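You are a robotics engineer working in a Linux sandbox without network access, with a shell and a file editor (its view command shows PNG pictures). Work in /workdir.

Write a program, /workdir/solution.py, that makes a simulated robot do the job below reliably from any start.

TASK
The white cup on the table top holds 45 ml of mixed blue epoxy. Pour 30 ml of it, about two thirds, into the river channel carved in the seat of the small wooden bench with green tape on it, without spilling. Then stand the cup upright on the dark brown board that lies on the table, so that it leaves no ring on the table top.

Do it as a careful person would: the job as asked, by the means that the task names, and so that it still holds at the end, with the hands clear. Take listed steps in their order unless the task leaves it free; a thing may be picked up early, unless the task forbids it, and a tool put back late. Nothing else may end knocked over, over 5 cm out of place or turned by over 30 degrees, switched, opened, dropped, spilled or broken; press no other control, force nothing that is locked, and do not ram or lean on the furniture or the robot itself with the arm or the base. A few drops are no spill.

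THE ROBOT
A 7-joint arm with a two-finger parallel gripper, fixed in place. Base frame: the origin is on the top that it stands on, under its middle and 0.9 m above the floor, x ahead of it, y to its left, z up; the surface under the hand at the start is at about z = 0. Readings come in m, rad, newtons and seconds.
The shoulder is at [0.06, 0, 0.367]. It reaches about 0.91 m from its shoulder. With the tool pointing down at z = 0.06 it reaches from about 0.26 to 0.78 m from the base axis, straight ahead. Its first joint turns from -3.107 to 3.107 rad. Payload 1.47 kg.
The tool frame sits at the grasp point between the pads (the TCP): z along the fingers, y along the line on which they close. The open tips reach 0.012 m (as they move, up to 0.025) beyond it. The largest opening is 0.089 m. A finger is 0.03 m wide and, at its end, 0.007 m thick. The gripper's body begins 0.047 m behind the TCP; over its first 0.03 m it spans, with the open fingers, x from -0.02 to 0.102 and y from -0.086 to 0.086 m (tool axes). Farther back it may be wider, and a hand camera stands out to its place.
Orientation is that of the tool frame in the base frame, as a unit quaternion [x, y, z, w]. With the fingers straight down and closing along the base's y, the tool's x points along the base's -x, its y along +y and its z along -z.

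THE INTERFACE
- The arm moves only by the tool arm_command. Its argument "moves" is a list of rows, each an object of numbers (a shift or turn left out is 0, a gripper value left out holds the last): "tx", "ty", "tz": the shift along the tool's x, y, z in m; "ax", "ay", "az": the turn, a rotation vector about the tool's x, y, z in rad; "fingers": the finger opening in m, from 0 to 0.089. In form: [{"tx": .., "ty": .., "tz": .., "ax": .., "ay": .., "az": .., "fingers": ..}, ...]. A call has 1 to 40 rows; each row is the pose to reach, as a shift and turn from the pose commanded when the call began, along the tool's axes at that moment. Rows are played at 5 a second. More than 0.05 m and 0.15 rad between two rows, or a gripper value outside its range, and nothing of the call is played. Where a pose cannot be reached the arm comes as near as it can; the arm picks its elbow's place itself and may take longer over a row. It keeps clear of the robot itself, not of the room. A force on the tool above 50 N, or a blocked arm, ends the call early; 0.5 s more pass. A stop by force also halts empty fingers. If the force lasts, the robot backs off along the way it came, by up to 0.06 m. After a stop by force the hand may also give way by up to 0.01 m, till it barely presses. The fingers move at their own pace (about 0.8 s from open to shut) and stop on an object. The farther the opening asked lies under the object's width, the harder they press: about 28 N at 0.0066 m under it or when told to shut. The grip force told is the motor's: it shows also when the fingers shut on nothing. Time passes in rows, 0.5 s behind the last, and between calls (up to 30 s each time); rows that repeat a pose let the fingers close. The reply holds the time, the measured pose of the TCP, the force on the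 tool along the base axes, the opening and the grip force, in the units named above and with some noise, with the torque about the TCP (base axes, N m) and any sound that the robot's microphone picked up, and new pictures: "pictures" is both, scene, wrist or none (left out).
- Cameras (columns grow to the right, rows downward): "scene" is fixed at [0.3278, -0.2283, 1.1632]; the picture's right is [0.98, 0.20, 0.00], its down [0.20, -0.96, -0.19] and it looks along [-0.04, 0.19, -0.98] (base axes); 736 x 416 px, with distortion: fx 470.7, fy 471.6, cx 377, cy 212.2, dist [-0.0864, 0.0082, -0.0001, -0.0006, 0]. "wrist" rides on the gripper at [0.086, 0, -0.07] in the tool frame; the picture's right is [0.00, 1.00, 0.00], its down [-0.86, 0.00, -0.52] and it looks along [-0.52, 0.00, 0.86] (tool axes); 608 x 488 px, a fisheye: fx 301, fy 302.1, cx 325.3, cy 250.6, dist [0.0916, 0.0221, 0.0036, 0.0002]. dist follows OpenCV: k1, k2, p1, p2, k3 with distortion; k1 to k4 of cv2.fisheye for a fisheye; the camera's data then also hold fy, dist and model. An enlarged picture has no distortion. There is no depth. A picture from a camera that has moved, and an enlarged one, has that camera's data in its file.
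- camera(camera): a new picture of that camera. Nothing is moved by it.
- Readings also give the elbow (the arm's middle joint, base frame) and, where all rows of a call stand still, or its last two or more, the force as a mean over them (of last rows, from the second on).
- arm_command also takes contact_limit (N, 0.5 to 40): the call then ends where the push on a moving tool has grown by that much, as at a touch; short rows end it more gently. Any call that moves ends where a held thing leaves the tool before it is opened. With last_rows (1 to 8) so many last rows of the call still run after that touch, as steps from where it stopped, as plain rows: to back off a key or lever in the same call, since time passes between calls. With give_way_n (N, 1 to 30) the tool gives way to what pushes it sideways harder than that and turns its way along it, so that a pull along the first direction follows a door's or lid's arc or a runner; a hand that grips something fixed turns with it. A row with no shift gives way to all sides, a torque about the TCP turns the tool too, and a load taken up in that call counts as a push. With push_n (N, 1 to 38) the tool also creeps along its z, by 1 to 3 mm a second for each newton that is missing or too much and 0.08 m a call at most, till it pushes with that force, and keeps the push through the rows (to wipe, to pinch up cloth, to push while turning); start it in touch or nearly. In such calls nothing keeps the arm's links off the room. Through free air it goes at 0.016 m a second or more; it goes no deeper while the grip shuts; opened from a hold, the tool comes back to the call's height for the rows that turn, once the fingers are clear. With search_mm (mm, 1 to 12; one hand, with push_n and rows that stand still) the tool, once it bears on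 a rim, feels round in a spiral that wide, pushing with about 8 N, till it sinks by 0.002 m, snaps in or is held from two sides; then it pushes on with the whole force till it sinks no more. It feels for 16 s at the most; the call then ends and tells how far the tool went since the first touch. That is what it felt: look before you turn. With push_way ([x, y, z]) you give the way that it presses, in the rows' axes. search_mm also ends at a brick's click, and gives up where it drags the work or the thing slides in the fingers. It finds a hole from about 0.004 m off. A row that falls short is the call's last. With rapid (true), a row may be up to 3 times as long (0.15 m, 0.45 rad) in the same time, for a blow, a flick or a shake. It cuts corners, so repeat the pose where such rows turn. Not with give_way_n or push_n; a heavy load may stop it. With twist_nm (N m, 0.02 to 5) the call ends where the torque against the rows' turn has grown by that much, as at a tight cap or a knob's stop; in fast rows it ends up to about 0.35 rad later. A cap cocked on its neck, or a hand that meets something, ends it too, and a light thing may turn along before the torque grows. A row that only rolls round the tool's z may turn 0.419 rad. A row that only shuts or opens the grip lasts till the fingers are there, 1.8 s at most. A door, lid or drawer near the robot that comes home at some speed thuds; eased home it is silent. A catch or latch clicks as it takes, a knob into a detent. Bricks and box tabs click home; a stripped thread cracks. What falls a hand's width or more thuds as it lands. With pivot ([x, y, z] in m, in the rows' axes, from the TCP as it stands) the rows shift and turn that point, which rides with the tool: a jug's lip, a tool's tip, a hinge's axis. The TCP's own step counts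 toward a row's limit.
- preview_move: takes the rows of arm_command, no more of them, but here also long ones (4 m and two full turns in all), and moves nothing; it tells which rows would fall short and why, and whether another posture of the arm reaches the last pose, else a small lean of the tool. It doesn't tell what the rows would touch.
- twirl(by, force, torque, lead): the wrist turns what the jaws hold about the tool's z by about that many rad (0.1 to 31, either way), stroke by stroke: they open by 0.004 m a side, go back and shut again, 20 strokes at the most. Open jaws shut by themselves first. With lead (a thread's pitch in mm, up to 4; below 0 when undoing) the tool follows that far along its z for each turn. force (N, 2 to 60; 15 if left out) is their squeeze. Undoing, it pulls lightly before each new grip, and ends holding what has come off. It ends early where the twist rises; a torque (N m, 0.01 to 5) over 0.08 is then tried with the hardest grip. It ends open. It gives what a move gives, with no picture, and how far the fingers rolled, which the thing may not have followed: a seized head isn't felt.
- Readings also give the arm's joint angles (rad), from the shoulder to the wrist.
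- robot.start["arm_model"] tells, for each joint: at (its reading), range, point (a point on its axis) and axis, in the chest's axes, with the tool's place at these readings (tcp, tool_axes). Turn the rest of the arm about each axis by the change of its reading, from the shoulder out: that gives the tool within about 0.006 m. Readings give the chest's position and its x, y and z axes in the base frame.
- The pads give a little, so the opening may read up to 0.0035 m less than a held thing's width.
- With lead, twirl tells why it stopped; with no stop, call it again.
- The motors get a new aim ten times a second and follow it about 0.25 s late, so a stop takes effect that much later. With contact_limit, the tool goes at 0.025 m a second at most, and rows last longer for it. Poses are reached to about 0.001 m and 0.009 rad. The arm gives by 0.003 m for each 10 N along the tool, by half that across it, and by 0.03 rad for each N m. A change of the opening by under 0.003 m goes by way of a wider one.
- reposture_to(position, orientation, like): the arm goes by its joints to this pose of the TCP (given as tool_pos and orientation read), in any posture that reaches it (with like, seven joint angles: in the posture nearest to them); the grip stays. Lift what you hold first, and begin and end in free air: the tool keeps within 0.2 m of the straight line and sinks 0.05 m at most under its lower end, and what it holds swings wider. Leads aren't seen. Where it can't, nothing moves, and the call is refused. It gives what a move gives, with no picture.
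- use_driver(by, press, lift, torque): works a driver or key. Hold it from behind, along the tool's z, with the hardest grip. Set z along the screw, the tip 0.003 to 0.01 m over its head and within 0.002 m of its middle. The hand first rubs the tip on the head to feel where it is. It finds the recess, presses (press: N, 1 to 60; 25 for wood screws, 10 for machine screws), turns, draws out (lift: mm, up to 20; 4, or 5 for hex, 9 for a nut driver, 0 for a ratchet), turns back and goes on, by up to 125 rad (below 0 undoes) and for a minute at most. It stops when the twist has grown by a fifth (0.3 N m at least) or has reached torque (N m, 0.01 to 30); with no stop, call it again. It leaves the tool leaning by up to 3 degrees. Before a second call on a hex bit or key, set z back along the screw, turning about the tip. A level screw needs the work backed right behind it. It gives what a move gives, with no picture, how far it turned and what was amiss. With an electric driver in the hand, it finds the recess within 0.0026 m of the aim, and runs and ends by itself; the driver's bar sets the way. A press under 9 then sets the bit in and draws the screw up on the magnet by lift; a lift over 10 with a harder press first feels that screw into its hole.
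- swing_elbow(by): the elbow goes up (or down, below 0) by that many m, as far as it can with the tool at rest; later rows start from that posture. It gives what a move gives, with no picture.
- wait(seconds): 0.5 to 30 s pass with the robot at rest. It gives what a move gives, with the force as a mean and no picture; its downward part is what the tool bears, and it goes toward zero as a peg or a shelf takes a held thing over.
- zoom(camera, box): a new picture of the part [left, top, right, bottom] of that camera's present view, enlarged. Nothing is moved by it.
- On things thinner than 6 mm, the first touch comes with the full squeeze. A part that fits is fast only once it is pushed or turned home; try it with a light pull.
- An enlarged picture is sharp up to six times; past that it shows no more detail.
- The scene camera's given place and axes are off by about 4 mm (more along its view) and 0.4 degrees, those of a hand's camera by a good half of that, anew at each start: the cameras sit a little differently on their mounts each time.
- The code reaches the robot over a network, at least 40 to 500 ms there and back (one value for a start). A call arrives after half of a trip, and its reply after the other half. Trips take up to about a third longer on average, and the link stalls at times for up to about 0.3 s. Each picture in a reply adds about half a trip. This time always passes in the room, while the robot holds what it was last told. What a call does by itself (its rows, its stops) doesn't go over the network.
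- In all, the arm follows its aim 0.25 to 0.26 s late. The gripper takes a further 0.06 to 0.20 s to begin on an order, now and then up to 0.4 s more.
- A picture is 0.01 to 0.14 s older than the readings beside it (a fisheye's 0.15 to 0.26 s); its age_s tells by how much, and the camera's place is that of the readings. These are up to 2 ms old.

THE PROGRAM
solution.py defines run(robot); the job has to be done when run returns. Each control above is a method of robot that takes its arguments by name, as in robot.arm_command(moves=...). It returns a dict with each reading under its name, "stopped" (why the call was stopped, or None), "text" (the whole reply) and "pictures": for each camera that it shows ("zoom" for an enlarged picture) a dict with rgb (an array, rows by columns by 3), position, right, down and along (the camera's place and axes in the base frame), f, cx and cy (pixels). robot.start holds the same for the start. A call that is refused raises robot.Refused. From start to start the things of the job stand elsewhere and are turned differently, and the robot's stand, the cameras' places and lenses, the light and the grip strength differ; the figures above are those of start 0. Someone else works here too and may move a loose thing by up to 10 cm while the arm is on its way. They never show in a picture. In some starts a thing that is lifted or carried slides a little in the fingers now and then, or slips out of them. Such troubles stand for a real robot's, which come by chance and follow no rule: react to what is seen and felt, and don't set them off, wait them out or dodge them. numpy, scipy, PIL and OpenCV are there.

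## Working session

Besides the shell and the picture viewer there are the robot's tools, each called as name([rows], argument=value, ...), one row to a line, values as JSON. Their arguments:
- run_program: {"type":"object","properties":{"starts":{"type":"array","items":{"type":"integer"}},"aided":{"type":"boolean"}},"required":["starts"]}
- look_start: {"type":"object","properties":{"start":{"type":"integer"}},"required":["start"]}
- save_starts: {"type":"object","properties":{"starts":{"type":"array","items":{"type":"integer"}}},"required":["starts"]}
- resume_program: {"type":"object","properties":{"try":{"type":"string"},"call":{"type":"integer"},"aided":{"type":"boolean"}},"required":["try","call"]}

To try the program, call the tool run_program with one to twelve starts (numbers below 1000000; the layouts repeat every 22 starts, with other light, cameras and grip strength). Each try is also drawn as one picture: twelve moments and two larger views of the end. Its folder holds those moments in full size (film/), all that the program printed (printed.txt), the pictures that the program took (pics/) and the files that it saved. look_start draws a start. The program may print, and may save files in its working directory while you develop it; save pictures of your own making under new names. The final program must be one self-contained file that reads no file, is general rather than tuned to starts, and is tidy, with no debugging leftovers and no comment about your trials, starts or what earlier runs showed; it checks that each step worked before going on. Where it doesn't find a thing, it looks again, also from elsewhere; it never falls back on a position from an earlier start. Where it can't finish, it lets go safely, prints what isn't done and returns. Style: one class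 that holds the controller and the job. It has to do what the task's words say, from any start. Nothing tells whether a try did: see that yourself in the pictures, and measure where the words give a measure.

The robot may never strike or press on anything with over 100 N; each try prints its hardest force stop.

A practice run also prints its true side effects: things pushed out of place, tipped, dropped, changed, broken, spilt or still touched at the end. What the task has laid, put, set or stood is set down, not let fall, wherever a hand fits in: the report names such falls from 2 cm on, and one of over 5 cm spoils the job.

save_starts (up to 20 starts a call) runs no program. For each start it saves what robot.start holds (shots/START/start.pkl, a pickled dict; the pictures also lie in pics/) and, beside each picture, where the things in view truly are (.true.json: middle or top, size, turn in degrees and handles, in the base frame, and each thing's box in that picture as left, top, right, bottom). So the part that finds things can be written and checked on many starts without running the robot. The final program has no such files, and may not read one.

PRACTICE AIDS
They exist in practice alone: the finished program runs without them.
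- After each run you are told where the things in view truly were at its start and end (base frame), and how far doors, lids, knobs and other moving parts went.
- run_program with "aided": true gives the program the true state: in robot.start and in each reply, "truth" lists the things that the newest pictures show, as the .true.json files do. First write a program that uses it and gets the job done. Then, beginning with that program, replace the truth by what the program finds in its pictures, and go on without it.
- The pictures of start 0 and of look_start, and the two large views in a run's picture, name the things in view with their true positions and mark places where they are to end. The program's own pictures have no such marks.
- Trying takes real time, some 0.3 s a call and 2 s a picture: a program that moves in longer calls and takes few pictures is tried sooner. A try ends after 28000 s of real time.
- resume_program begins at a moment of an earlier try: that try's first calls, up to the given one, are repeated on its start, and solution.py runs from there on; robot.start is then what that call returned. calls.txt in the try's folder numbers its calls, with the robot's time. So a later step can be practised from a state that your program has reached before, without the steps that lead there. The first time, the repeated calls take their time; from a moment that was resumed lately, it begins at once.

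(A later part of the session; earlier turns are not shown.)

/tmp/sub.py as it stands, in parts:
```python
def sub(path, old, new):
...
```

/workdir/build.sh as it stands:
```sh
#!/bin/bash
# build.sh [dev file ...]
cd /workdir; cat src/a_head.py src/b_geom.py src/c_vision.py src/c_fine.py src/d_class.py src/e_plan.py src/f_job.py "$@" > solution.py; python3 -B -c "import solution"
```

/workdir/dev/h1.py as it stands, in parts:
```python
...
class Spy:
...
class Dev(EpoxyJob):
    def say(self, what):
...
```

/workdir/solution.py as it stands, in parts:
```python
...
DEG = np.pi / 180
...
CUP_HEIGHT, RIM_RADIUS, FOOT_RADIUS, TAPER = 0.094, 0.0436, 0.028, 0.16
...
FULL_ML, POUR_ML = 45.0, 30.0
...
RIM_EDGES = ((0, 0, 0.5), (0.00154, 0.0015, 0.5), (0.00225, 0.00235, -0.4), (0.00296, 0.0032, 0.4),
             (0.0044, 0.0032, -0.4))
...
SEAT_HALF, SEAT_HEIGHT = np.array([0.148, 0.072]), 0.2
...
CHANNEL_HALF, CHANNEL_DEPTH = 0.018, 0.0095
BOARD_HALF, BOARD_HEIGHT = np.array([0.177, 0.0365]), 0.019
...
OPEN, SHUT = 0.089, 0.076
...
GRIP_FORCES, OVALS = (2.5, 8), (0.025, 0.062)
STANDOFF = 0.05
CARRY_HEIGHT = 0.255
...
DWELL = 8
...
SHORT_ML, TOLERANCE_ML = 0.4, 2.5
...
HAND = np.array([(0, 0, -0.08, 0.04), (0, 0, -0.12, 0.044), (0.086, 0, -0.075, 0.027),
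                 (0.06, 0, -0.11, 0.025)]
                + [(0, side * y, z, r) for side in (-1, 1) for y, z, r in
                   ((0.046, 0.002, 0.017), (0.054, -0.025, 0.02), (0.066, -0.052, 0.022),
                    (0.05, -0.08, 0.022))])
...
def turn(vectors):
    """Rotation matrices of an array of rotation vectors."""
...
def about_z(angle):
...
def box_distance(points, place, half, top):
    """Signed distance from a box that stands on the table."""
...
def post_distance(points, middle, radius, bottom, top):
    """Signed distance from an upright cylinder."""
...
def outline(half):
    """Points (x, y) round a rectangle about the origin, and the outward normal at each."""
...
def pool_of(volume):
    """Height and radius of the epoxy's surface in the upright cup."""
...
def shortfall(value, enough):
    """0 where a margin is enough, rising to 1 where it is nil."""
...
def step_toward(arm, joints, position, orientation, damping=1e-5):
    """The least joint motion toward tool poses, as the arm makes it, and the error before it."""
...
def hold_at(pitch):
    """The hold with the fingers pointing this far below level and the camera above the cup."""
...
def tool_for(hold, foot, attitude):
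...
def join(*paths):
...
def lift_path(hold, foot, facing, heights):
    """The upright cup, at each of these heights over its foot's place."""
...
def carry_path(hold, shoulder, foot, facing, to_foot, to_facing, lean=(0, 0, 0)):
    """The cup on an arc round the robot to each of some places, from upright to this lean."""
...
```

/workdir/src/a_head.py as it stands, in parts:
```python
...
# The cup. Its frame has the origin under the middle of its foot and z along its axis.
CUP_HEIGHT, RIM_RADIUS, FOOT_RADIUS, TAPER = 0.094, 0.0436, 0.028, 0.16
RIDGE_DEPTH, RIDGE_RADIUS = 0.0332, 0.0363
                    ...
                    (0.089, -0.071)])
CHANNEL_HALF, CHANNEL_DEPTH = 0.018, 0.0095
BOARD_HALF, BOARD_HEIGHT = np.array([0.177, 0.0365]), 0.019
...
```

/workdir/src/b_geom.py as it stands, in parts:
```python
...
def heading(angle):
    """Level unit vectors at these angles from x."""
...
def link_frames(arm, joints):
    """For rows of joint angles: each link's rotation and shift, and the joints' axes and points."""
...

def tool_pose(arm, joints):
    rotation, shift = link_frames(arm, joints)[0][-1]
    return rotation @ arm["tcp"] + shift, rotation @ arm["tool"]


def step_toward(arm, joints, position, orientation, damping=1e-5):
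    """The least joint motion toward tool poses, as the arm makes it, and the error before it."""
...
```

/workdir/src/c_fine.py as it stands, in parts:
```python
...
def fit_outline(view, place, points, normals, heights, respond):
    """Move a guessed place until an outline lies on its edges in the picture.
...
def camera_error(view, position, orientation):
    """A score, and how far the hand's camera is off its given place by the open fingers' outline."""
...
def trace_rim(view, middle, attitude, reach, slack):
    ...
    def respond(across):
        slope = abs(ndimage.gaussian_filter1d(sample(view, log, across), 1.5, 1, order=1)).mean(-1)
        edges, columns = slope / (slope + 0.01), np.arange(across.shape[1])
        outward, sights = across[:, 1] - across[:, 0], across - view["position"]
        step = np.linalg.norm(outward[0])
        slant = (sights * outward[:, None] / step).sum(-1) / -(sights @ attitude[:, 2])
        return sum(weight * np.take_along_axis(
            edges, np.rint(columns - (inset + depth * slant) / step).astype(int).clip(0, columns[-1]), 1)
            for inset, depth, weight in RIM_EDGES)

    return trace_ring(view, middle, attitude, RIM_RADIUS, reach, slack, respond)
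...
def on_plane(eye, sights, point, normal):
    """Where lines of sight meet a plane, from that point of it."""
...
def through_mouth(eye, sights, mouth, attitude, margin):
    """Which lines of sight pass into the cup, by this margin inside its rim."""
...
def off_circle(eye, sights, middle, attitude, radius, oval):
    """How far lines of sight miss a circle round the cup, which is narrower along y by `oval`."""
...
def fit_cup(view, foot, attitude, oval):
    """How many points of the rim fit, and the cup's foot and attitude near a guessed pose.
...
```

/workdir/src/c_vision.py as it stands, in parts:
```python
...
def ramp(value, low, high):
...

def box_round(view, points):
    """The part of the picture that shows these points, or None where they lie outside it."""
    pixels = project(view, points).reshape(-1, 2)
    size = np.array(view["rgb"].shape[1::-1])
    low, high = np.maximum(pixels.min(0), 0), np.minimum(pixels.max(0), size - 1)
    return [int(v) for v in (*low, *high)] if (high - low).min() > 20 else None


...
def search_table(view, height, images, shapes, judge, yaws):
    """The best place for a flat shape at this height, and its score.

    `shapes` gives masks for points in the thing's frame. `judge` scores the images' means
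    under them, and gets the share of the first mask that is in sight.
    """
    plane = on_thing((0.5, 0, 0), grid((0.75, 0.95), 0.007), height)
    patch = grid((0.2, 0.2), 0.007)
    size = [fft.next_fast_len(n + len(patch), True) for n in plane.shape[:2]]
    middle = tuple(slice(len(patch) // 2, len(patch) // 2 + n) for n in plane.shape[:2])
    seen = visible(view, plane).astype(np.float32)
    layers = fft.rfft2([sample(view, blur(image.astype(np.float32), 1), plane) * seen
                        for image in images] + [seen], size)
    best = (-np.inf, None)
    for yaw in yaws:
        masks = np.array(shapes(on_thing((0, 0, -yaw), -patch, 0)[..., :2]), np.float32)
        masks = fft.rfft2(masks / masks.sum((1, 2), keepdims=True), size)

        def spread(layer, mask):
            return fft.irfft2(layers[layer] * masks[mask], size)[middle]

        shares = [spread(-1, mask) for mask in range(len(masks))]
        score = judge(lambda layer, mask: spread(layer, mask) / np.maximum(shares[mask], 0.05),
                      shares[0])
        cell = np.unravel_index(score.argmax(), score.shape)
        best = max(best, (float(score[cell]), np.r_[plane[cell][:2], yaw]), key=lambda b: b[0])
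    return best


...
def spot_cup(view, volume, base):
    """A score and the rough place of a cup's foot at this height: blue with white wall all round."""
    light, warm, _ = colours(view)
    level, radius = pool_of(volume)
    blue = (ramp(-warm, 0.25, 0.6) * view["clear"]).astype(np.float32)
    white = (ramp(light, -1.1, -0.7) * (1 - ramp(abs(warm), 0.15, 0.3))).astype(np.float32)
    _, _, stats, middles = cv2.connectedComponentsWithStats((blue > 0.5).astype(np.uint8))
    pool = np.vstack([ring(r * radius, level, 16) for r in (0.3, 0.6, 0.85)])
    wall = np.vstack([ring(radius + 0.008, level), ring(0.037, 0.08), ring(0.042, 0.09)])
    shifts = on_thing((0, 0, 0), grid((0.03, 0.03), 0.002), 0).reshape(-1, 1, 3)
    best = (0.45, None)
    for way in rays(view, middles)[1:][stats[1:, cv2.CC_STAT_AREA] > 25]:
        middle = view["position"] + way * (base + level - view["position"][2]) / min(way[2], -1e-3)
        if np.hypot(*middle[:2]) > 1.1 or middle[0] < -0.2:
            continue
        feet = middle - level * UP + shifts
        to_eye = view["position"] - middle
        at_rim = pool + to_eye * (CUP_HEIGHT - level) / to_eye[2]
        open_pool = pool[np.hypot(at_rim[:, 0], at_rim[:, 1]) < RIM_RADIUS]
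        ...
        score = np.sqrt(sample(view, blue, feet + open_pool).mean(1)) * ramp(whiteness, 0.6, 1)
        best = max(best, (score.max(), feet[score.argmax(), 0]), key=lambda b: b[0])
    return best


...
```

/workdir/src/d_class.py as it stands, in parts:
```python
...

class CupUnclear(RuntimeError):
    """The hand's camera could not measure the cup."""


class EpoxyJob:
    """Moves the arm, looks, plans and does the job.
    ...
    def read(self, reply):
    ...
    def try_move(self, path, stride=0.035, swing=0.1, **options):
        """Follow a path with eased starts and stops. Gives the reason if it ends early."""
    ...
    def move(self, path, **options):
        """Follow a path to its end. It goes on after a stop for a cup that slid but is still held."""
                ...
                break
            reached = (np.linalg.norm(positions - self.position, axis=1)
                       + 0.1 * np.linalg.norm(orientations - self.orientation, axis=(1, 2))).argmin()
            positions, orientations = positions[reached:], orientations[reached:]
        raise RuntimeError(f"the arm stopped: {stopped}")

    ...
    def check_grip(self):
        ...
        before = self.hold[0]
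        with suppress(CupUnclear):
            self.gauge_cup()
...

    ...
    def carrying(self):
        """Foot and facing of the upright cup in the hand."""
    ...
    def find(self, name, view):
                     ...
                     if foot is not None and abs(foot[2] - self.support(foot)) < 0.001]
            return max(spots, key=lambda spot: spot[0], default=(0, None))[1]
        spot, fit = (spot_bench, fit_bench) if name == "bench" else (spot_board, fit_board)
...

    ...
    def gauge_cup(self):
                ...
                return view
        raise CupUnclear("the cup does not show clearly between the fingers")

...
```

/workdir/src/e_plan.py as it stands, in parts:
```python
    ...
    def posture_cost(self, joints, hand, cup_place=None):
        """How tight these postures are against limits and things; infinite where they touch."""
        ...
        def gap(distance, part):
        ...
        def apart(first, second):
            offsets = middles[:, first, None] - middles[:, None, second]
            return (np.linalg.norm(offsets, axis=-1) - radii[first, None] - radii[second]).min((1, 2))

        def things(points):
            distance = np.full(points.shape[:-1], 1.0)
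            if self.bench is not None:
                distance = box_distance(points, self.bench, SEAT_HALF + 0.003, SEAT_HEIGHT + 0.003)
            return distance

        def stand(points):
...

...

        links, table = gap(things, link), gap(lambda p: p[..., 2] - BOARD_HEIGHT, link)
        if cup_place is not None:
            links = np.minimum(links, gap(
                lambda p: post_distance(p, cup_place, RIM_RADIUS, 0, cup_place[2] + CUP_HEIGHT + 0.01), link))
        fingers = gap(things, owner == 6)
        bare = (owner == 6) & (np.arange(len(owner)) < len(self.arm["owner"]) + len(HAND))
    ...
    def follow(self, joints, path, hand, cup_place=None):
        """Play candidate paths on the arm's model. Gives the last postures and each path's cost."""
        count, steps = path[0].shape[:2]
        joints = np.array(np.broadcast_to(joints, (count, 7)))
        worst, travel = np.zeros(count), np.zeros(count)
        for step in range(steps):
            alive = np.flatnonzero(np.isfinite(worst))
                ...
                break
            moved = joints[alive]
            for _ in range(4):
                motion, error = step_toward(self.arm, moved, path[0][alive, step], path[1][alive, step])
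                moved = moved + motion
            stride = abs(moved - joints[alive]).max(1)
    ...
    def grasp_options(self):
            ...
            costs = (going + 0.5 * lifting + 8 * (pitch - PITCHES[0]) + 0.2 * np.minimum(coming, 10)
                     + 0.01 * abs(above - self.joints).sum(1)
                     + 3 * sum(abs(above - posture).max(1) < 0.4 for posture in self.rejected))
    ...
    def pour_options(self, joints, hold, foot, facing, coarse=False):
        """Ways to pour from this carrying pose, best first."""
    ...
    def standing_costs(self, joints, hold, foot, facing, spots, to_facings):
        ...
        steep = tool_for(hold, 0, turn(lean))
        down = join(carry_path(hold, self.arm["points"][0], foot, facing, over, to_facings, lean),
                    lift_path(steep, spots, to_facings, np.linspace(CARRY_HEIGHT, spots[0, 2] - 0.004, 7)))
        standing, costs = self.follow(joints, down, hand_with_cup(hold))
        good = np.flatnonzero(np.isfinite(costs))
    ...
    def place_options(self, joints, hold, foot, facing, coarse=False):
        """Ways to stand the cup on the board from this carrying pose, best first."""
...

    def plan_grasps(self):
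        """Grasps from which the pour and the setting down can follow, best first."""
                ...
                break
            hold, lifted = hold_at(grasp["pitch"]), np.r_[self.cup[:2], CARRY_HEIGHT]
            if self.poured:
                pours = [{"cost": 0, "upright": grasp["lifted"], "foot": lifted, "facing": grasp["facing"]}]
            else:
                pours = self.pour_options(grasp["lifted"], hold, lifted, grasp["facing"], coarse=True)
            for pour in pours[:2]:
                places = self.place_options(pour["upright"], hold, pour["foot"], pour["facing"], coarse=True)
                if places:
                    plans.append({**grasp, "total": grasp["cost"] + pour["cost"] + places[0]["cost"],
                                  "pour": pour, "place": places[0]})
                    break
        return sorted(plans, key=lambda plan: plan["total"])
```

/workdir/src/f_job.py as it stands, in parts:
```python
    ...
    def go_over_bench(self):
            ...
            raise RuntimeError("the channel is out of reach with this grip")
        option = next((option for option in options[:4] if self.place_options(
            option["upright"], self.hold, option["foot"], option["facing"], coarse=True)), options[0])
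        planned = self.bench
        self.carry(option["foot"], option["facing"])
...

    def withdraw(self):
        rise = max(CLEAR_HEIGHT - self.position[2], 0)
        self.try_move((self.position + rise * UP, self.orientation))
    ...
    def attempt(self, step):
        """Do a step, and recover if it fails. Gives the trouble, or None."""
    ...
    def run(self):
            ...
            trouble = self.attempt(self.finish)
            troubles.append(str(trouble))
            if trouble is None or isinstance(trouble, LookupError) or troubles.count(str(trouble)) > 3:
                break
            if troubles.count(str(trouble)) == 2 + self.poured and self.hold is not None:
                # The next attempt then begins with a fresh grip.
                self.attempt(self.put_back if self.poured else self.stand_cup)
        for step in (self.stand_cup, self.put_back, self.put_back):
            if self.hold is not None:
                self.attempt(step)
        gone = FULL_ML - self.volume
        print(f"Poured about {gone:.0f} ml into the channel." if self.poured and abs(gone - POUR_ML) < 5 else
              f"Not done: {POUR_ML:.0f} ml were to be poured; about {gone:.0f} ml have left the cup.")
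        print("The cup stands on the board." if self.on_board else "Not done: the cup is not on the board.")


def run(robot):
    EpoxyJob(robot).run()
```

```bash
cd /workdir; rm -rf /tmp/src_v6; cp -r src /tmp/src_v6; cat /tmp/sub.py; awk 'length > 100 {print FILENAME":"FNR": "length}' src/*.py | wc -l; which black autopep8 yapf ruff flake8 pylint; ls dev | tr '\n' ' '; cat dev/h1.py dev/x13.py
```

```text
def sub(path, old, new):
    s=open(path).read(); assert s.count(old)==1, (path, old, s.count(old)); open(path,'w').write(s.replace(old,new))
51
base.py cam.py exp_pour1.py h1.py kin.py lib.py mont.py p1.py p2.py p3.py p4.py snaps.py t1.py t10.py t11.py t12.py t13.py t14.py t15.py t16.py t17.py t18.py t19.py t2.py t20.py t21.py t22.py t23.py t24.py t25.py t3.py t30.py t31.py t32.py t33.py t34.py t35.py t36.py t37.py t38.py t39.py t4.py t40.py t41.py t42.py t43.py t44.py t45.py t46.py t47.py t48.py t49.py t5.py t6.py t7.py t8.py t9.py tile.py tp.py x1.py x10.py x11.py x12.py x13.py x14.py x15.py x2.py x3.py x4.py x5.py x6.py x7.py x8.py x9.py 

# ---- development hooks
import pickle, time, traceback
SAY = open('say.txt', 'w') if __name__ != 'solution' or __import__('os').getcwd() != '/workdir' else None


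class Spy:
    loud = True

    def __init__(self, robot):
        self.robot, self.start, self.Refused, self.truth, self.n, self.t = robot, robot.start, robot.Refused, {}, 0, 0
        self.log, self.gap, self.name = open('log.txt', 'w'), 1, 'start'
        self.note(robot.start)

    def note(self, r):
        for t in r.get('truth') or []:
            self.truth[t['name']] = t
        self.t = r.get('time_s', self.t)
        for l in r.get('text', '').split('\n'):
            if 'heard' in l: print('   !!', self.n, l)
        if 'finger_gap' in r:
            if self.log: self.log.write(f"{self.n} {self.t} {self.name} gap {r['finger_gap']} f {r['grip_force']} pos {r['tool_pos']} F {r['ft_force']} {[(t['centre'], t['tilt']) for t in r.get('truth') or [] if 'cup' in t['name']]}\n"); self.log.flush()
            if self.loud and 0.05 < r['finger_gap'] < self.gap - 0.00055 < 0.08 and self.name != 'grip': print('   !! slide', self.n, self.t, self.gap, r['finger_gap'], r['grip_force'])
            self.gap = r['finger_gap']
        if self.loud and r.get('stopped') and 'as much as was asked' not in r['stopped']: print('   !! stopped', self.n, r['stopped'][:60])

    def __getattr__(self, name):
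        def call(**k):
            self.n += 1; self.name = 'grip' if 'fingers' in k.get('moves', [{}])[0] else name
            r = getattr(self.robot, name)(**k)
            self.note(r)
            return r
        return call


def _err(j):
    T = j.robot.truth; o = ''
    def e(p, t, per):
        d = rotate(about_z(-t[2]), np.r_[(p - t)[:2], 0]) * 1000
        return f"{d[0]:.1f} {d[1]:.1f} {wrap(per * (p[2] - t[2])) / per / DEG:.1f}"
    if 'mixing cup' in T:
        t = T['mixing cup']
        if j.hold is not None:
            f, a = j.cup_pose(); o += f" held {np.round((f + a[:, 2] * .047 - t['centre']) * 1000, 1)} tilt {np.degrees(np.arccos(min(a[2, 2], 1))):.1f}/{t['tilt']}"
        elif j.cup is not None:
            o += f" cup {np.round((j.cup + UP * .047 - t['centre']) * 1000, 1)}"
    if 'model bench' in T and j.bench is not None:
        t = T['model bench']; o += ' bench ' + e(j.bench, np.r_[t['centre'][:2], t['yaw'] * DEG], 1)
    if 'walnut offcut' in T and j.board is not None:
        t = T['walnut offcut']; o += ' board ' + e(j.board, np.r_[t['centre'][:2], (t['yaw'] + 90) * DEG], 2)
    return o


POOLS = []; _fit_pool = fit_pool
def fit_pool(*a):
    r = _fit_pool(*a); POOLS.append((round(float(r[0]), 1), int(r[1]))); return r


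class Dev(EpoxyJob):
    def say(self, what):
        print(f"[{self.robot.n:3d} {self.robot.t:6.1f}] {what} | gap {self.reply['finger_gap']} f {self.reply['grip_force']} |{_err(self)}", file=SAY, flush=True)

    def look(self, camera, box=None):
        v = super().look(camera, box)
        pickle.dump({'view': {k: x for k, x in v.items() if k not in ('log', 'clear')}, 'pos': self.position, 'R': self.orientation, 'q': self.joints,
                     'hold': self.hold, 'bench': self.bench, 'board': self.board, 'cup': self.cup, 'volume': self.volume, 'truth': dict(self.robot.truth), 'force': self.reply['grip_force'], 'camera': camera, 'box': box},
                    open(f'v{self.robot.n:03d}.pkl', 'wb'))
        return v

    def look_round(self, *n):
        super().look_round(*n); self.say(f'look_round {n} lost {self.lost} cam {self.wrist_fit[0]:.2f} {np.round(self.wrist_fit[1] * 1000, 1)}')

    def go_above_cup(self):
        p = super().go_above_cup()
        self.say(f"above total {p['total']:.2f} cost {p['cost']:.2f} pitch {p['pitch'] / DEG:.0f} facing {p['facing'] / DEG:.0f} dq {np.round(self.joints - p['above'], 2)}"); return p

    def centre_cup(self):
        old = self.cup; self.cup = c = super().centre_cup(); self.say('centre_cup'); self.cup = old; return c

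    def gauge_cup(self):
        try:
            r = super().gauge_cup()
        except CupUnclear:
            print('   !! unclear', self.robot.n); self.say('unclear'); raise
        self.say(f"gauge hold {np.round(self.hold[0] * 1000, 1)} up {np.round(self.hold[1][2], 3)}"); return r

    def grip(self, opening):
        g = self.reply['finger_gap'], self.reply['grip_force']
        super().grip(opening); self.say(f'grip {opening:.4f}')
        if opening < SHUT: print('   !! tighten', self.robot.n, g, f'{opening:.4f}', self.reply['finger_gap'], self.reply['grip_force'])

    def recheck(self, name, view):
        n = self.robot.n; old = getattr(self, name)
        super().recheck(name, view); self.say(f"recheck {name} {'wrist' if n == self.robot.n else 'hidden' if old is getattr(self, name) else 'scene'}")

    def measure_content(self):
        v = self.volume
        super().measure_content(); self.say(f'VOLUME {v:.1f} -> {self.volume:.1f}')
        print(f'   volume law {v:.1f} -> {self.volume:.1f} reading {POOLS[-1:]}'); POOLS.clear()

    def go_over_bench(self):
        o = super().go_over_bench()
        self.say(f"over cost {o['cost']:.2f} share {o['share']} side {(o['way'] - o['facing']) / DEG:.0f} dq {np.round(self.joints - o['upright'], 2)}"); return o

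    def tilt(self, option, start, end, swing):
        super().tilt(option, start, end, swing)
        if swing < 0.01: self.say(f'tilt {end / DEG:.1f}')

    def set_down(self, spot):
        self.say(f'set_down {np.round(spot, 4)}'); super().set_down(spot); self.say('down')

    def right_cup(self):
        print('   at', [f'{f.name}:{f.lineno}' for f in traceback.extract_tb(__import__('sys').exc_info()[2])]); super().right_cup(); self.say('recovered')


def run(robot):
    j = Dev(Spy(robot)); j.run(); j.say('end')


def free_level(view, foot):
    level, radius = pool_of(15)
    s = trace_pool(view, foot + level * UP, np.eye(3), radius, 0.008, 0.006)
    face = np.arctan2(view['right'][1], view['right'][0]) + np.pi / 2
    def mis(x):
        l, r = pool_of(x[2]); return off_circle(view['position'], s, foot + np.r_[x[:2], l], about_z(face), r, x[3])
    x, c = settle(mis, np.r_[0, 0, 15, 0], (0.001, 0.001, 3, 0.01), 0.00015)
    return f'{x[2]:.1f} oval {x[3]:.3f} ({c.sum()})'


class Level(Dev):
    def level(self, guess):
        home = self.position, self.orientation
        facing = np.arctan2(self.orientation[1, 2], self.orientation[0, 2])
        R = about_z(facing) @ hold_at(52 * DEG)[1]
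        p = self.cup + 0.26 * UP - R @ (0.086, 0, -0.07)
        sh = np.linspace(0, 1, 8)
        path = home[0] + sh[:, None] * (p - home[0]), Slerp([0, 1], Rotation.from_matrix([home[1], R]))(sh).as_matrix()
        if not np.isfinite(self.follow(self.joints, (path[0][None], path[1][None]), HAND, self.cup)[1][0]):
            return None
        self.try_move(path); self.pause(0.5)
        view = self.look('wrist')
        close = self.look_closer(view, self.cup + ring(0.04, pool_of(guess)[0]))
        r = free_level(close, self.cup)
        self.try_move((path[0][::-1], path[1][::-1]))
        return r

    def close_on_cup(self, hold, facing):
        super().close_on_cup(hold, facing)

    def stand_cup(self):
        super().stand_cup()
        print('LEVEL', self.level(self.volume), f'own {self.volume:.1f}')


def run(robot):
    j = Level(Spy(robot)); j.run(); j.say('end')which: no black in (/usr/local/sbin:/usr/local/bin:/usr/sbin:/usr/bin:/sbin:/bin)
which: no autopep8 in (/usr/local/sbin:/usr/local/bin:/usr/sbin:/usr/bin:/sbin:/bin)
which: no yapf in (/usr/local/sbin:/usr/local/bin:/usr/sbin:/usr/bin:/sbin:/bin)
which: no ruff in (/usr/local/sbin:/usr/local/bin:/usr/sbin:/usr/bin:/sbin:/bin)
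which: no flake8 in (/usr/local/sbin:/usr/local/bin:/usr/sbin:/usr/bin:/sbin:/bin)
which: no pylint in (/usr/local/sbin:/usr/local/bin:/usr/sbin:/usr/bin:/sbin:/bin)
```

```bash
cd /workdir; awk 'length > 100 {print FILENAME":"FNR": "$0}' src/*.py
```

```text
src/c_fine.py:52:         points, normals = np.vstack([points, line + CHANNEL_HALF * outward]), np.vstack([normals, outward])
src/c_fine.py:60:         return np.vstack([seat, paler / (paler + 0.1) * ramp(outer[..., 0] - outer[..., 2], 0.12, 0.22)])
src/c_fine.py:62:     place, seen, found = fit_outline(view, place, points, normals, np.full(len(points), SEAT_HEIGHT), respond)
src/c_fine.py:79:         return np.maximum(paler / (paler + 0.25), browner / (browner + 0.22)) * ramp(browner, 0.04, 0.14)
src/c_fine.py:86:     """A score, and how far the hand's camera is off its given place by the open fingers' outline."""
src/c_fine.py:107:     """Lines of sight to a nearly round edge: within reach of a guessed middle, and slack of a radius."""
src/c_fine.py:149:             edges, np.rint(columns - (inset + depth * slant) / step).astype(int).clip(0, columns[-1]), 1)
src/c_fine.py:156:     """Lines of sight to the ridge inside the cup: a pale line beside a dark one, in either order."""
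src/c_fine.py:194:     return np.linalg.norm(on_plane(eye, sights, mouth, attitude[:, 2]), axis=1) < RIM_RADIUS - margin
src/c_fine.py:215:     for reach, slack, with_ridge in ((0.012, 0.007, False), (0.003, 0.003, False), (0.002, 0.003, True)):
src/c_fine.py:233:         best = max(best, fit_cup(view, foot + attitude @ slide, attitude, oval), key=lambda fit: fit[0])
src/c_fine.py:243:         return off_circle(view["position"], sights, foot + attitude @ np.r_[x[:2], level], attitude, radius, oval)
src/c_fine.py:247:     sights = sights[through_mouth(view["position"], sights, foot + CUP_HEIGHT * attitude[:, 2], attitude, 0.0045)]
src/c_vision.py:177:     """A score and the rough place of a cup's foot at this height: blue with white wall all round."""
src/d_class.py:50:         turns = Rotation.from_matrix(np.vstack([[self.orientation], np.reshape(path[1], (-1, 3, 3))]))
src/d_class.py:68:         """Follow a path to its end. It goes on after a stop for a cup that slid but is still held."""
src/d_class.py:78:                        + 0.1 * np.linalg.norm(orientations - self.orientation, axis=(1, 2))).argmin()
src/d_class.py:104:         """Make sure that the cup is still in the hand: by feel or, if the grip is slack, by sight."""
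src/d_class.py:143:                 self.wrist_fit = max(self.wrist_fit, camera_error(view, self.position, self.orientation),
src/d_class.py:156:         for place, half, top in ((self.bench, SEAT_HALF, SEAT_HEIGHT), (self.board, BOARD_HALF, BOARD_HEIGHT)):
src/d_class.py:183:                 # The hand's camera is the truer one, so the scene camera's place is drawn toward it.
src/d_class.py:214:             turns = about_z(np.linspace(0, bearing - np.arctan2(*(self.position - shoulder)[1::-1]), 12))
src/d_class.py:215:             path = (shoulder + turns @ (self.position - shoulder))[None], (turns @ self.orientation)[None]
src/d_class.py:223:         """The standing cup's place, from the edge of its epoxy or, if that is hidden, from its rim."""
src/d_class.py:240:         return 0 if self.opening == OPEN else np.interp(self.reply["grip_force"], GRIP_FORCES, OVALS)
src/e_plan.py:15:             return (np.linalg.norm(offsets, axis=-1) - radii[first, None] - radii[second]).min((1, 2))
src/e_plan.py:35:                 lambda p: post_distance(p, cup_place, RIM_RADIUS, 0, cup_place[2] + CUP_HEIGHT + 0.01), link))
src/e_plan.py:40:         limit = np.minimum(joints - self.arm["limits"][:, 0], self.arm["limits"][:, 1] - joints).min(1)
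src/e_plan.py:43:         leeway = np.minimum.reduce([(np.minimum(links, table) - 0.012) / 0.01, (fingers - 0.008) / 0.005,
src/e_plan.py:45:         cost = (4 * shortfall(links, 0.07) + 0.3 * shortfall(links, 0.17) + 2 * shortfall(fingers, 0.035)
src/e_plan.py:61:                 motion, error = step_toward(self.arm, moved, path[0][alive, step], path[1][alive, step])
src/e_plan.py:91:             lift = lift_path(hold, feet[good], facing[good], np.linspace(foot[2] + 0.02, CARRY_HEIGHT, 6))
src/e_plan.py:93:             coming = np.max([self.posture_cost(self.joints + share * (above - self.joints), HAND, foot)
src/e_plan.py:110:         shares = (0.2, 0.35, 0.52, 0.7) if coarse else (0.14, 0.2, 0.28, 0.36, 0.44, 0.52, 0.62, 0.72, 0.8)
src/e_plan.py:138:                     lift_path(steep, spots, to_facings, np.linspace(CARRY_HEIGHT, spots[0, 2] - 0.004, 7)))
src/e_plan.py:165:                 pours = [{"cost": 0, "upright": grasp["lifted"], "foot": lifted, "facing": grasp["facing"]}]
src/e_plan.py:167:                 pours = self.pour_options(grasp["lifted"], hold, lifted, grasp["facing"], coarse=True)
src/e_plan.py:169:                 places = self.place_options(pour["upright"], hold, pour["foot"], pour["facing"], coarse=True)
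src/e_plan.py:171:                     plans.append({**grasp, "total": grasp["cost"] + pour["cost"] + places[0]["cost"],
src/f_job.py:5:         """Bring the open hand above the cup in a posture that suits the whole job; gives the plan."""
src/f_job.py:58:         """The pose that brings the cup's foot to this height over a spot, with the hand unturned."""
src/f_job.py:79:             option["upright"], self.hold, option["foot"], option["facing"], coarse=True)), options[0])
src/f_job.py:110:         """Tip the cup by stages, minding the channel and how the cup sits, and stand it up again."""
src/f_job.py:115:         for goal, swing, dwell in ((onset, 0.05, 0.5), (deepest - 2 * DEG, 0.005, 1), (deepest, 0.005, DWELL)):
src/f_job.py:181:                 self.move((self.position - STANDOFF * self.orientation[:, 2], self.orientation), stride=0.01)
src/f_job.py:226:             self.move(tool_for(self.hold, np.r_[mouth[:2], CARRY_HEIGHT], about_z(self.carrying()[1])),
src/f_job.py:235:                 self.try_move((self.position - STANDOFF * self.orientation[:, 2], self.orientation), stride=0.01)
src/f_job.py:251:             if trouble is None or isinstance(trouble, LookupError) or troubles.count(str(trouble)) > 3:
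src/f_job.py:260:         print(f"Poured about {gone:.0f} ml into the channel." if self.poured and abs(gone - POUR_ML) < 5 else
src/f_job.py:261:               f"Not done: {POUR_ML:.0f} ml were to be poured; about {gone:.0f} ml have left the cup.")
src/f_job.py:262:         print("The cup stands on the board." if self.on_board else "Not done: the cup is not on the board.")
```

```bash
cd /workdir; cat > /tmp/tidy.py <<'EOF'
import sys; sys.path.insert(0,'/tmp')
from sub import sub
F='src/c_fine.py'
sub(F,'''        points, normals = np.vstack([points, line + CHANNEL_HALF * outward]), np.vstack([normals, outward])
''','''        points = np.vstack([points, line + CHANNEL_HALF * outward])
        normals = np.vstack([normals, outward])
''')
sub(F,'''        return np.vstack([seat, paler / (paler + 0.1) * ramp(outer[..., 0] - outer[..., 2], 0.12, 0.22)])

    place, seen, found = fit_outline(view, place, points, normals, np.full(len(points), SEAT_HEIGHT), respond)
''','''        channel = paler / (paler + 0.1) * ramp(outer[..., 0] - outer[..., 2], 0.12, 0.22)
        return np.vstack([seat, channel])

    heights = np.full(len(points), SEAT_HEIGHT)
    place, seen, found = fit_outline(view, place, points, normals, heights, respond)
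''')
sub(F,'''        return np.maximum(paler / (paler + 0.25), browner / (browner + 0.22)) * ramp(browner, 0.04, 0.14)
''','''        edge = np.maximum(paler / (paler + 0.25), browner / (browner + 0.22))
        return edge * ramp(browner, 0.04, 0.14)
''')
sub(F,'''A score, and how far the hand's camera is off its given place by the open fingers' outline.''','''A score, and how far off its given place the open fingers show the hand's camera to be.''')
sub(F,'''Lines of sight to a nearly round edge: within reach of a guessed middle, and slack of a radius.''','''Lines of sight to a nearly round edge, within reach of a middle and slack of a radius.''')
sub(F,'''        return sum(weight * np.take_along_axis(
            edges, np.rint(columns - (inset + depth * slant) / step).astype(int).clip(0, columns[-1]), 1)
            for inset, depth, weight in RIM_EDGES)
''','''        response = 0
        for inset, depth, weight in RIM_EDGES:
            shifted = np.rint(columns - (inset + depth * slant) / step).astype(int)
            response += weight * np.take_along_axis(edges, shifted.clip(0, columns[-1]), 1)
        return response
''')
sub(F,'''Lines of sight to the ridge inside the cup: a pale line beside a dark one, in either order.''','''Lines of sight to the ridge inside the cup, which shows as a pale line beside a dark one.''')
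sub(F,'''    return np.linalg.norm(on_plane(eye, sights, mouth, attitude[:, 2]), axis=1) < RIM_RADIUS - margin
''','''    crossings = on_plane(eye, sights, mouth, attitude[:, 2])
    return np.linalg.norm(crossings, axis=1) < RIM_RADIUS - margin
''')
sub(F,'''    for reach, slack, with_ridge in ((0.012, 0.007, False), (0.003, 0.003, False), (0.002, 0.003, True)):
''','''    for reach, slack, with_ridge in ((0.012, 0.007, False), (0.003, 0.003, False),
                                     (0.002, 0.003, True)):
''')
sub(F,'''        best = max(best, fit_cup(view, foot + attitude @ slide, attitude, oval), key=lambda fit: fit[0])
''','''        best = max(best, fit_cup(view, foot + attitude @ slide, attitude, oval), key=score_of)
''')
sub(F,'''        return off_circle(view["position"], sights, foot + attitude @ np.r_[x[:2], level], attitude, radius, oval)

    level, radius = pool_of(volume)
''','''        middle = foot + attitude @ np.r_[x[:2], level]
        return off_circle(eye, sights, middle, attitude, radius, oval)

    eye, mouth = view["position"], foot + CUP_HEIGHT * attitude[:, 2]
    level, radius = pool_of(volume)
''')
sub(F,'''    sights = sights[through_mouth(view["position"], sights, foot + CUP_HEIGHT * attitude[:, 2], attitude, 0.0045)]
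''','''    sights = sights[through_mouth(eye, sights, mouth, attitude, 0.0045)]
''')
F='src/c_vision.py'
sub(F,"A score and the rough place of a cup's foot at this height: blue with white wall all round.","A score and the rough place of a cup's foot at this height: blue with white all round it.")
sub(F,"np.r_[plane[cell][:2], yaw]), key=lambda b: b[0])","np.r_[plane[cell][:2], yaw]), key=score_of)")
sub(F,"feet[score.argmax(), 0]), key=lambda b: b[0])","feet[score.argmax(), 0]), key=score_of)")
sub(F,'''def box_round(view, points):''','''def score_of(finding):
    """The score that a finding begins with."""
    return finding[0]


def box_round(view, points):''')
F='src/d_class.py'
sub(F,'''class CupUnclear(RuntimeError):
    """The hand's camera could not measure the cup."""


''','')
sub(F,"with suppress(CupUnclear):","with suppress(RuntimeError):")
sub(F,"raise CupUnclear(","raise RuntimeError(")
sub(F,"except CupUnclear:","except RuntimeError:")
sub(F,'''        turns = Rotation.from_matrix(np.vstack([[self.orientation], np.reshape(path[1], (-1, 3, 3))]))
''','''        turns = Rotation.from_matrix([self.orientation, *np.reshape(path[1], (-1, 3, 3))])
''')
sub(F,"Follow a path to its end. It goes on after a stop for a cup that slid but is still held.","Follow a path to its end, going on after a stop for a cup that slid but is still held.")
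sub(F,'''            reached = (np.linalg.norm(positions - self.position, axis=1)
                       + 0.1 * np.linalg.norm(orientations - self.orientation, axis=(1, 2))).argmin()
''','''            reached = np.argmin(
                np.linalg.norm(positions - self.position, axis=1)
                + 0.1 * np.linalg.norm(orientations - self.orientation, axis=(1, 2)))
''')
sub(F,"Make sure that the cup is still in the hand: by feel or, if the grip is slack, by sight.","Make sure that the cup is still held: by feel or, if the grip is slack, by sight.")
sub(F,'''                self.wrist_fit = max(self.wrist_fit, camera_error(view, self.position, self.orientation),
                                     key=lambda fit: fit[0])
''','''                fit = camera_error(view, self.position, self.orientation)
                self.wrist_fit = max(self.wrist_fit, fit, key=score_of)
''')
sub(F,'''        for place, half, top in ((self.bench, SEAT_HALF, SEAT_HEIGHT), (self.board, BOARD_HALF, BOARD_HEIGHT)):
''','''        for place, half, top in ((self.bench, SEAT_HALF, SEAT_HEIGHT),
                                 (self.board, BOARD_HALF, BOARD_HEIGHT)):
''')
sub(F,"key=lambda spot: spot[0]","key=score_of")
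sub(F,"# The hand's camera is the truer one, so the scene camera's place is drawn toward it.","# The hand's camera is the truer one, so the scene camera is drawn toward it.")
sub(F,'''            turns = about_z(np.linspace(0, bearing - np.arctan2(*(self.position - shoulder)[1::-1]), 12))
            path = (shoulder + turns @ (self.position - shoulder))[None], (turns @ self.orientation)[None]
''','''            reach = self.position - shoulder
            turns = about_z(np.linspace(0, bearing - np.arctan2(reach[1], reach[0]), 12))
            path = (shoulder + turns @ reach)[None], (turns @ self.orientation)[None]
''')
sub(F,"The standing cup's place, from the edge of its epoxy or, if that is hidden, from its rim.","The standing cup's place, from the edge of its epoxy or else from its rim.")
sub(F,'''        return 0 if self.opening == OPEN else np.interp(self.reply["grip_force"], GRIP_FORCES, OVALS)
''','''        """By what share the fingers narrow the cup."""
        if self.opening == OPEN:
            return 0
        return np.interp(self.reply["grip_force"], GRIP_FORCES, OVALS)
''')
F='src/e_plan.py'
sub(F,'''            offsets = middles[:, first, None] - middles[:, None, second]
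            return (np.linalg.norm(offsets, axis=-1) - radii[first, None] - radii[second]).min((1, 2))
''','''            distance = np.linalg.norm(middles[:, first, None] - middles[:, None, second], axis=-1)
            return (distance - radii[first, None] - radii[second]).min((1, 2))
''')
sub(F,'''        def things(points):
            distance = np.full(points.shape[:-1], 1.0)
            if self.bench is not None:
                distance = box_distance(points, self.bench, SEAT_HALF + 0.003, SEAT_HEIGHT + 0.003)
            return distance
''','''        def bench(points):
            if self.bench is None:
                return np.ones(points.shape[:-1])
            return box_distance(points, self.bench, SEAT_HALF + 0.003, SEAT_HEIGHT + 0.003)

        def cup(points):
            return post_distance(points, cup_place, RIM_RADIUS, 0, cup_place[2] + CUP_HEIGHT + 0.01)
''')
sub(F,"gap(things, link)","gap(bench, link)")
sub(F,"gap(things, owner == 6)","gap(bench, owner == 6)")
sub(F,'''            links = np.minimum(links, gap(
                lambda p: post_distance(p, cup_place, RIM_RADIUS, 0, cup_place[2] + CUP_HEIGHT + 0.01), link))
''','''            links = np.minimum(links, gap(cup, link))
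''')
sub(F,'''        limit = np.minimum(joints - self.arm["limits"][:, 0], self.arm["limits"][:, 1] - joints).min(1)
''','''        lowest, highest = self.arm["limits"].T
        limit = np.minimum(joints - lowest, highest - joints).min(1)
''')
sub(F,'''        leeway = np.minimum.reduce([(np.minimum(links, table) - 0.012) / 0.01, (fingers - 0.008) / 0.005,
                                    itself / 0.008, (limit - 0.04) / 0.12, (bend - 0.08) / 0.08])
        cost = (4 * shortfall(links, 0.07) + 0.3 * shortfall(links, 0.17) + 2 * shortfall(fingers, 0.035)
                + 2 * shortfall(itself, 0.04) + 1.5 * shortfall(limit, 0.35) + shortfall(bend, 0.6)
                + shortfall(loose, 0.03) + 2 * shortfall(table, 0.045) + 2 * shortfall(leeway, 1))
''','''        leeway = np.minimum.reduce([(np.minimum(links, table) - 0.012) / 0.01,
                                    (fingers - 0.008) / 0.005, itself / 0.008,
                                    (limit - 0.04) / 0.12, (bend - 0.08) / 0.08])
        cost = (4 * shortfall(links, 0.07) + 0.3 * shortfall(links, 0.17)
                + 2 * shortfall(fingers, 0.035) + 2 * shortfall(itself, 0.04)
                + 1.5 * shortfall(limit, 0.35) + shortfall(bend, 0.6)
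                + shortfall(loose, 0.03) + 2 * shortfall(table, 0.045) + 2 * shortfall(leeway, 1))
''')
sub(F,'''        count, steps = path[0].shape[:2]
''','''        count, length = path[0].shape[:2]
''')
sub(F,"for step in range(steps):","for step in range(length):")
sub(F,'''            moved = joints[alive]
            for _ in range(4):
                motion, error = step_toward(self.arm, moved, path[0][alive, step], path[1][alive, step])
''','''            moved, pose = joints[alive], (path[0][alive, step], path[1][alive, step])
            for _ in range(4):
                motion, error = step_toward(self.arm, moved, *pose)
''')
sub(F,'''            lift = lift_path(hold, feet[good], facing[good], np.linspace(foot[2] + 0.02, CARRY_HEIGHT, 6))
''','''            heights = np.linspace(foot[2] + 0.02, CARRY_HEIGHT, 6)
            lift = lift_path(hold, feet[good], facing[good], heights)
''')
sub(F,'''            coming = np.max([self.posture_cost(self.joints + share * (above - self.joints), HAND, foot)
                             for share in np.linspace(0.15, 0.85, 6)], 0)
''','''            change = above - self.joints
            coming = np.max([self.posture_cost(self.joints + share * change, HAND, foot)
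                             for share in np.linspace(0.15, 0.85, 6)], 0)
''')
sub(F,"0.01 * abs(above - self.joints).sum(1)","0.01 * abs(change).sum(1)")
sub(F,'''        shares = (0.2, 0.35, 0.52, 0.7) if coarse else (0.14, 0.2, 0.28, 0.36, 0.44, 0.52, 0.62, 0.72, 0.8)
''','''        shares = ((0.2, 0.35, 0.52, 0.7) if coarse else
                  (0.14, 0.2, 0.28, 0.36, 0.44, 0.52, 0.62, 0.72, 0.8))
''')
sub(F,'''        down = join(carry_path(hold, self.arm["points"][0], foot, facing, over, to_facings, lean),
                    lift_path(steep, spots, to_facings, np.linspace(CARRY_HEIGHT, spots[0, 2] - 0.004, 7)))
''','''        heights = np.linspace(CARRY_HEIGHT, spots[0, 2] - 0.004, 7)
        down = join(carry_path(hold, self.arm["points"][0], foot, facing, over, to_facings, lean),
                    lift_path(steep, spots, to_facings, heights))
''')
sub(F,'''            if self.poured:
                pours = [{"cost": 0, "upright": grasp["lifted"], "foot": lifted, "facing": grasp["facing"]}]
            else:
                pours = self.pour_options(grasp["lifted"], hold, lifted, grasp["facing"], coarse=True)
            for pour in pours[:2]:
                places = self.place_options(pour["upright"], hold, pour["foot"], pour["facing"], coarse=True)
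                if places:
                    plans.append({**grasp, "total": grasp["cost"] + pour["cost"] + places[0]["cost"],
                                  "pour": pour, "place": places[0]})
                    break
''','''            if self.poured:
                pours = [{"cost": 0, "upright": joints, "foot": foot, "facing": facing}]
            else:
                pours = self.pour_options(joints, hold, foot, facing, coarse=True)
            for pour in pours[:2]:
                places = self.places_after(pour, hold)
                if places:
                    total = grasp["cost"] + pour["cost"] + places[0]["cost"]
                    plans.append({**grasp, "total": total})
                    break
''')
sub(F,'''            hold, lifted = hold_at(grasp["pitch"]), np.r_[self.cup[:2], CARRY_HEIGHT]
''','''            hold, foot = hold_at(grasp["pitch"]), np.r_[self.cup[:2], CARRY_HEIGHT]
            joints, facing = grasp["lifted"], grasp["facing"]
''')
sub(F,'''    def plan_grasps(self):''','''    def places_after(self, pour, hold):
        """Ways to stand the cup on the board after this way to pour."""
        return self.place_options(pour["upright"], hold, pour["foot"], pour["facing"], coarse=True)

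    def plan_grasps(self):''')
F='src/f_job.py'
sub(F,"Bring the open hand above the cup in a posture that suits the whole job; gives the plan.","Bring the hand above the cup in a posture that suits the whole job. Gives the plan.")
sub(F,"The pose that brings the cup's foot to this height over a spot, with the hand unturned.","The pose that brings the cup's foot to this height over a spot, without a turn.")
sub(F,'''        option = next((option for option in options[:4] if self.place_options(
            option["upright"], self.hold, option["foot"], option["facing"], coarse=True)), options[0])
''','''        option = next((option for option in options[:4] if self.places_after(option, self.hold)),
                      options[0])
''')
sub(F,"Tip the cup by stages, minding the channel and how the cup sits, and stand it up again.","Tip the cup by stages, minding the channel and how the cup sits, and right it again.")
sub(F,'''        for goal, swing, dwell in ((onset, 0.05, 0.5), (deepest - 2 * DEG, 0.005, 1), (deepest, 0.005, DWELL)):
''','''        for goal, swing, dwell in ((onset, 0.05, 0.5), (deepest - 2 * DEG, 0.005, 1),
                                   (deepest, 0.005, DWELL)):
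''')
sub(F,'''                self.move((self.position - STANDOFF * self.orientation[:, 2], self.orientation), stride=0.01)
''','''                self.move(self.drawn_back(), stride=0.01)
''')
sub(F,'''                self.try_move((self.position - STANDOFF * self.orientation[:, 2], self.orientation), stride=0.01)
''','''                self.try_move(self.drawn_back(), stride=0.01)
''')
sub(F,'''    def withdraw(self):
''','''    def drawn_back(self):
        """The pose with the open fingers drawn back from round the cup."""
        return self.position - STANDOFF * self.orientation[:, 2], self.orientation

    def withdraw(self):
''')
sub(F,'''            self.move(tool_for(self.hold, np.r_[mouth[:2], CARRY_HEIGHT], about_z(self.carrying()[1])),
                      stride=0.02, swing=0.06)
''','''            upright = about_z(self.carrying()[1])
            self.move(tool_for(self.hold, np.r_[mouth[:2], CARRY_HEIGHT], upright),
                      stride=0.02, swing=0.06)
''')
sub(F,'''            troubles.append(str(trouble))
            if trouble is None or isinstance(trouble, LookupError) or troubles.count(str(trouble)) > 3:
                break
            if troubles.count(str(trouble)) == 2 + self.poured and self.hold is not None:
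''','''            troubles.append(str(trouble))
            repeats = troubles.count(str(trouble))
            if trouble is None or isinstance(trouble, LookupError) or repeats > 3:
                break
            if repeats == (3 if self.poured else 2) and self.hold is not None:
''')
sub(F,'''                self.attempt(step)
        gone = FULL_ML - self.volume
        print(f"Poured about {gone:.0f} ml into the channel." if self.poured and abs(gone - POUR_ML) < 5 else
              f"Not done: {POUR_ML:.0f} ml were to be poured; about {gone:.0f} ml have left the cup.")
        print("The cup stands on the board." if self.on_board else "Not done: the cup is not on the board.")
''','''                self.attempt(step)
        self.report()

    def report(self):
        gone = FULL_ML - self.volume
        if self.poured and abs(gone - POUR_ML) < 2 * TOLERANCE_ML:
            print(f"Poured about {gone:.0f} ml into the channel.")
        else:
            print(f"Not done: {POUR_ML:.0f} ml were to be poured; "
                  f"about {gone:.0f} ml have left the cup.")
        if self.on_board:
            print("The cup stands on the board.")
        else:
            print("Not done: the cup is not on the board.")
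''')
EOF
python3 /tmp/tidy.py && sed -i 's/except CupUnclear/except RuntimeError/' dev/h1.py && ./build.sh && awk 'length > 100 {print FILENAME":"FNR": "$0}' src/*.py
python3 - <<'EOF'
import ast,re
s=open('/workdir/solution.py').read(); t=ast.parse(s)
names=[]
for n in ast.walk(t):
    if isinstance(n,ast.FunctionDef): names.append(n.name)
for n in t.body:
    if isinstance(n,ast.Assign):
        for x in ast.walk(n.targets[0]):
            if isinstance(x,ast.Name): names.append(x.id)
    if isinstance(n,(ast.Import,ast.ImportFrom)):
        names+= [a.asname or a.name for a in n.names]
print([n for n in names if len(re.findall(r'\b'+n+r'\b',s))<2])
# unused locals / undefined names
import builtins, symtable
def walk(tb, glob):
    for ch in tb.get_children():
        for sy in ch.get_symbols():
            if sy.is_global() and sy.get_name() not in glob and not hasattr(builtins, sy.get_name()): print('undefined', ch.get_name(), sy.get_name())
        walk(ch, glob)
tb=symtable.symtable(s,'s','exec'); walk(tb,{x.get_name() for x in tb.get_symbols()})
for f in ast.walk(t):
    if isinstance(f,ast.FunctionDef):
        st={x.id for x in ast.walk(f) if isinstance(x,ast.Name) and isinstance(x.ctx,ast.Store)}|{a.arg for a in f.args.args}
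        ld={x.id for x in ast.walk(f) if isinstance(x,ast.Name) and isinstance(x.ctx,ast.Load)}
        u=st-ld-{'_','self'}
        if u: print('unused',f.name,u)
EOF
```

```text
['tool_pose', '__init__', 'TAPER', 'CHANNEL_DEPTH']
```

```bash
cd /workdir; cat > /tmp/t2.py <<'EOF'
import sys; sys.path.insert(0,'/tmp')
from sub import sub
sub('src/a_head.py',"CUP_HEIGHT, RIM_RADIUS, FOOT_RADIUS, TAPER = 0.094, 0.0436, 0.028, 0.16","CUP_HEIGHT, RIM_RADIUS, FOOT_RADIUS = 0.094, 0.0436, 0.028")
sub('src/a_head.py',"CHANNEL_HALF, CHANNEL_DEPTH = 0.018, 0.0095","CHANNEL_HALF = 0.018")
sub('src/b_geom.py','''def tool_pose(arm, joints):
    rotation, shift = link_frames(arm, joints)[0][-1]
    return rotation @ arm["tcp"] + shift, rotation @ arm["tool"]


''','')
sub('src/f_job.py','''        else:
            print("Not done: the cup is not on the board.")
''','''        elif self.hold is None:
            print("Not done: the cup is not on the board.")
        else:
            print("Not done: found no safe place to let go of the cup.")
''')
EOF
python3 /tmp/t2.py
cat > dev/x16.py <<'EOF'


class Moved(Level):
    """Falsifies the program's own estimates once each, as if a thing had been moved after it was seen."""
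    done = set()

    def survey(self, *names):
        super().survey(*names)
        rng = np.random.default_rng(int(abs(self.position[0]) * 1e5))
        name = names[0]
        if name not in self.done:
            self.done.add(name)
            d = rng.uniform(0.03, 0.1) * heading(rng.uniform(0, 7))
            if name != 'cup': d[2] = rng.uniform(-0.2, 0.2)
            setattr(self, name, getattr(self, name) + d); print('FAKE', name, np.round(d, 3))


def run(robot):
    j = Moved(Spy(robot)); j.run(); j.say('end')
EOF
./build.sh dev/h1.py dev/x13.py dev/x16.py
```

```text
(no output)
```

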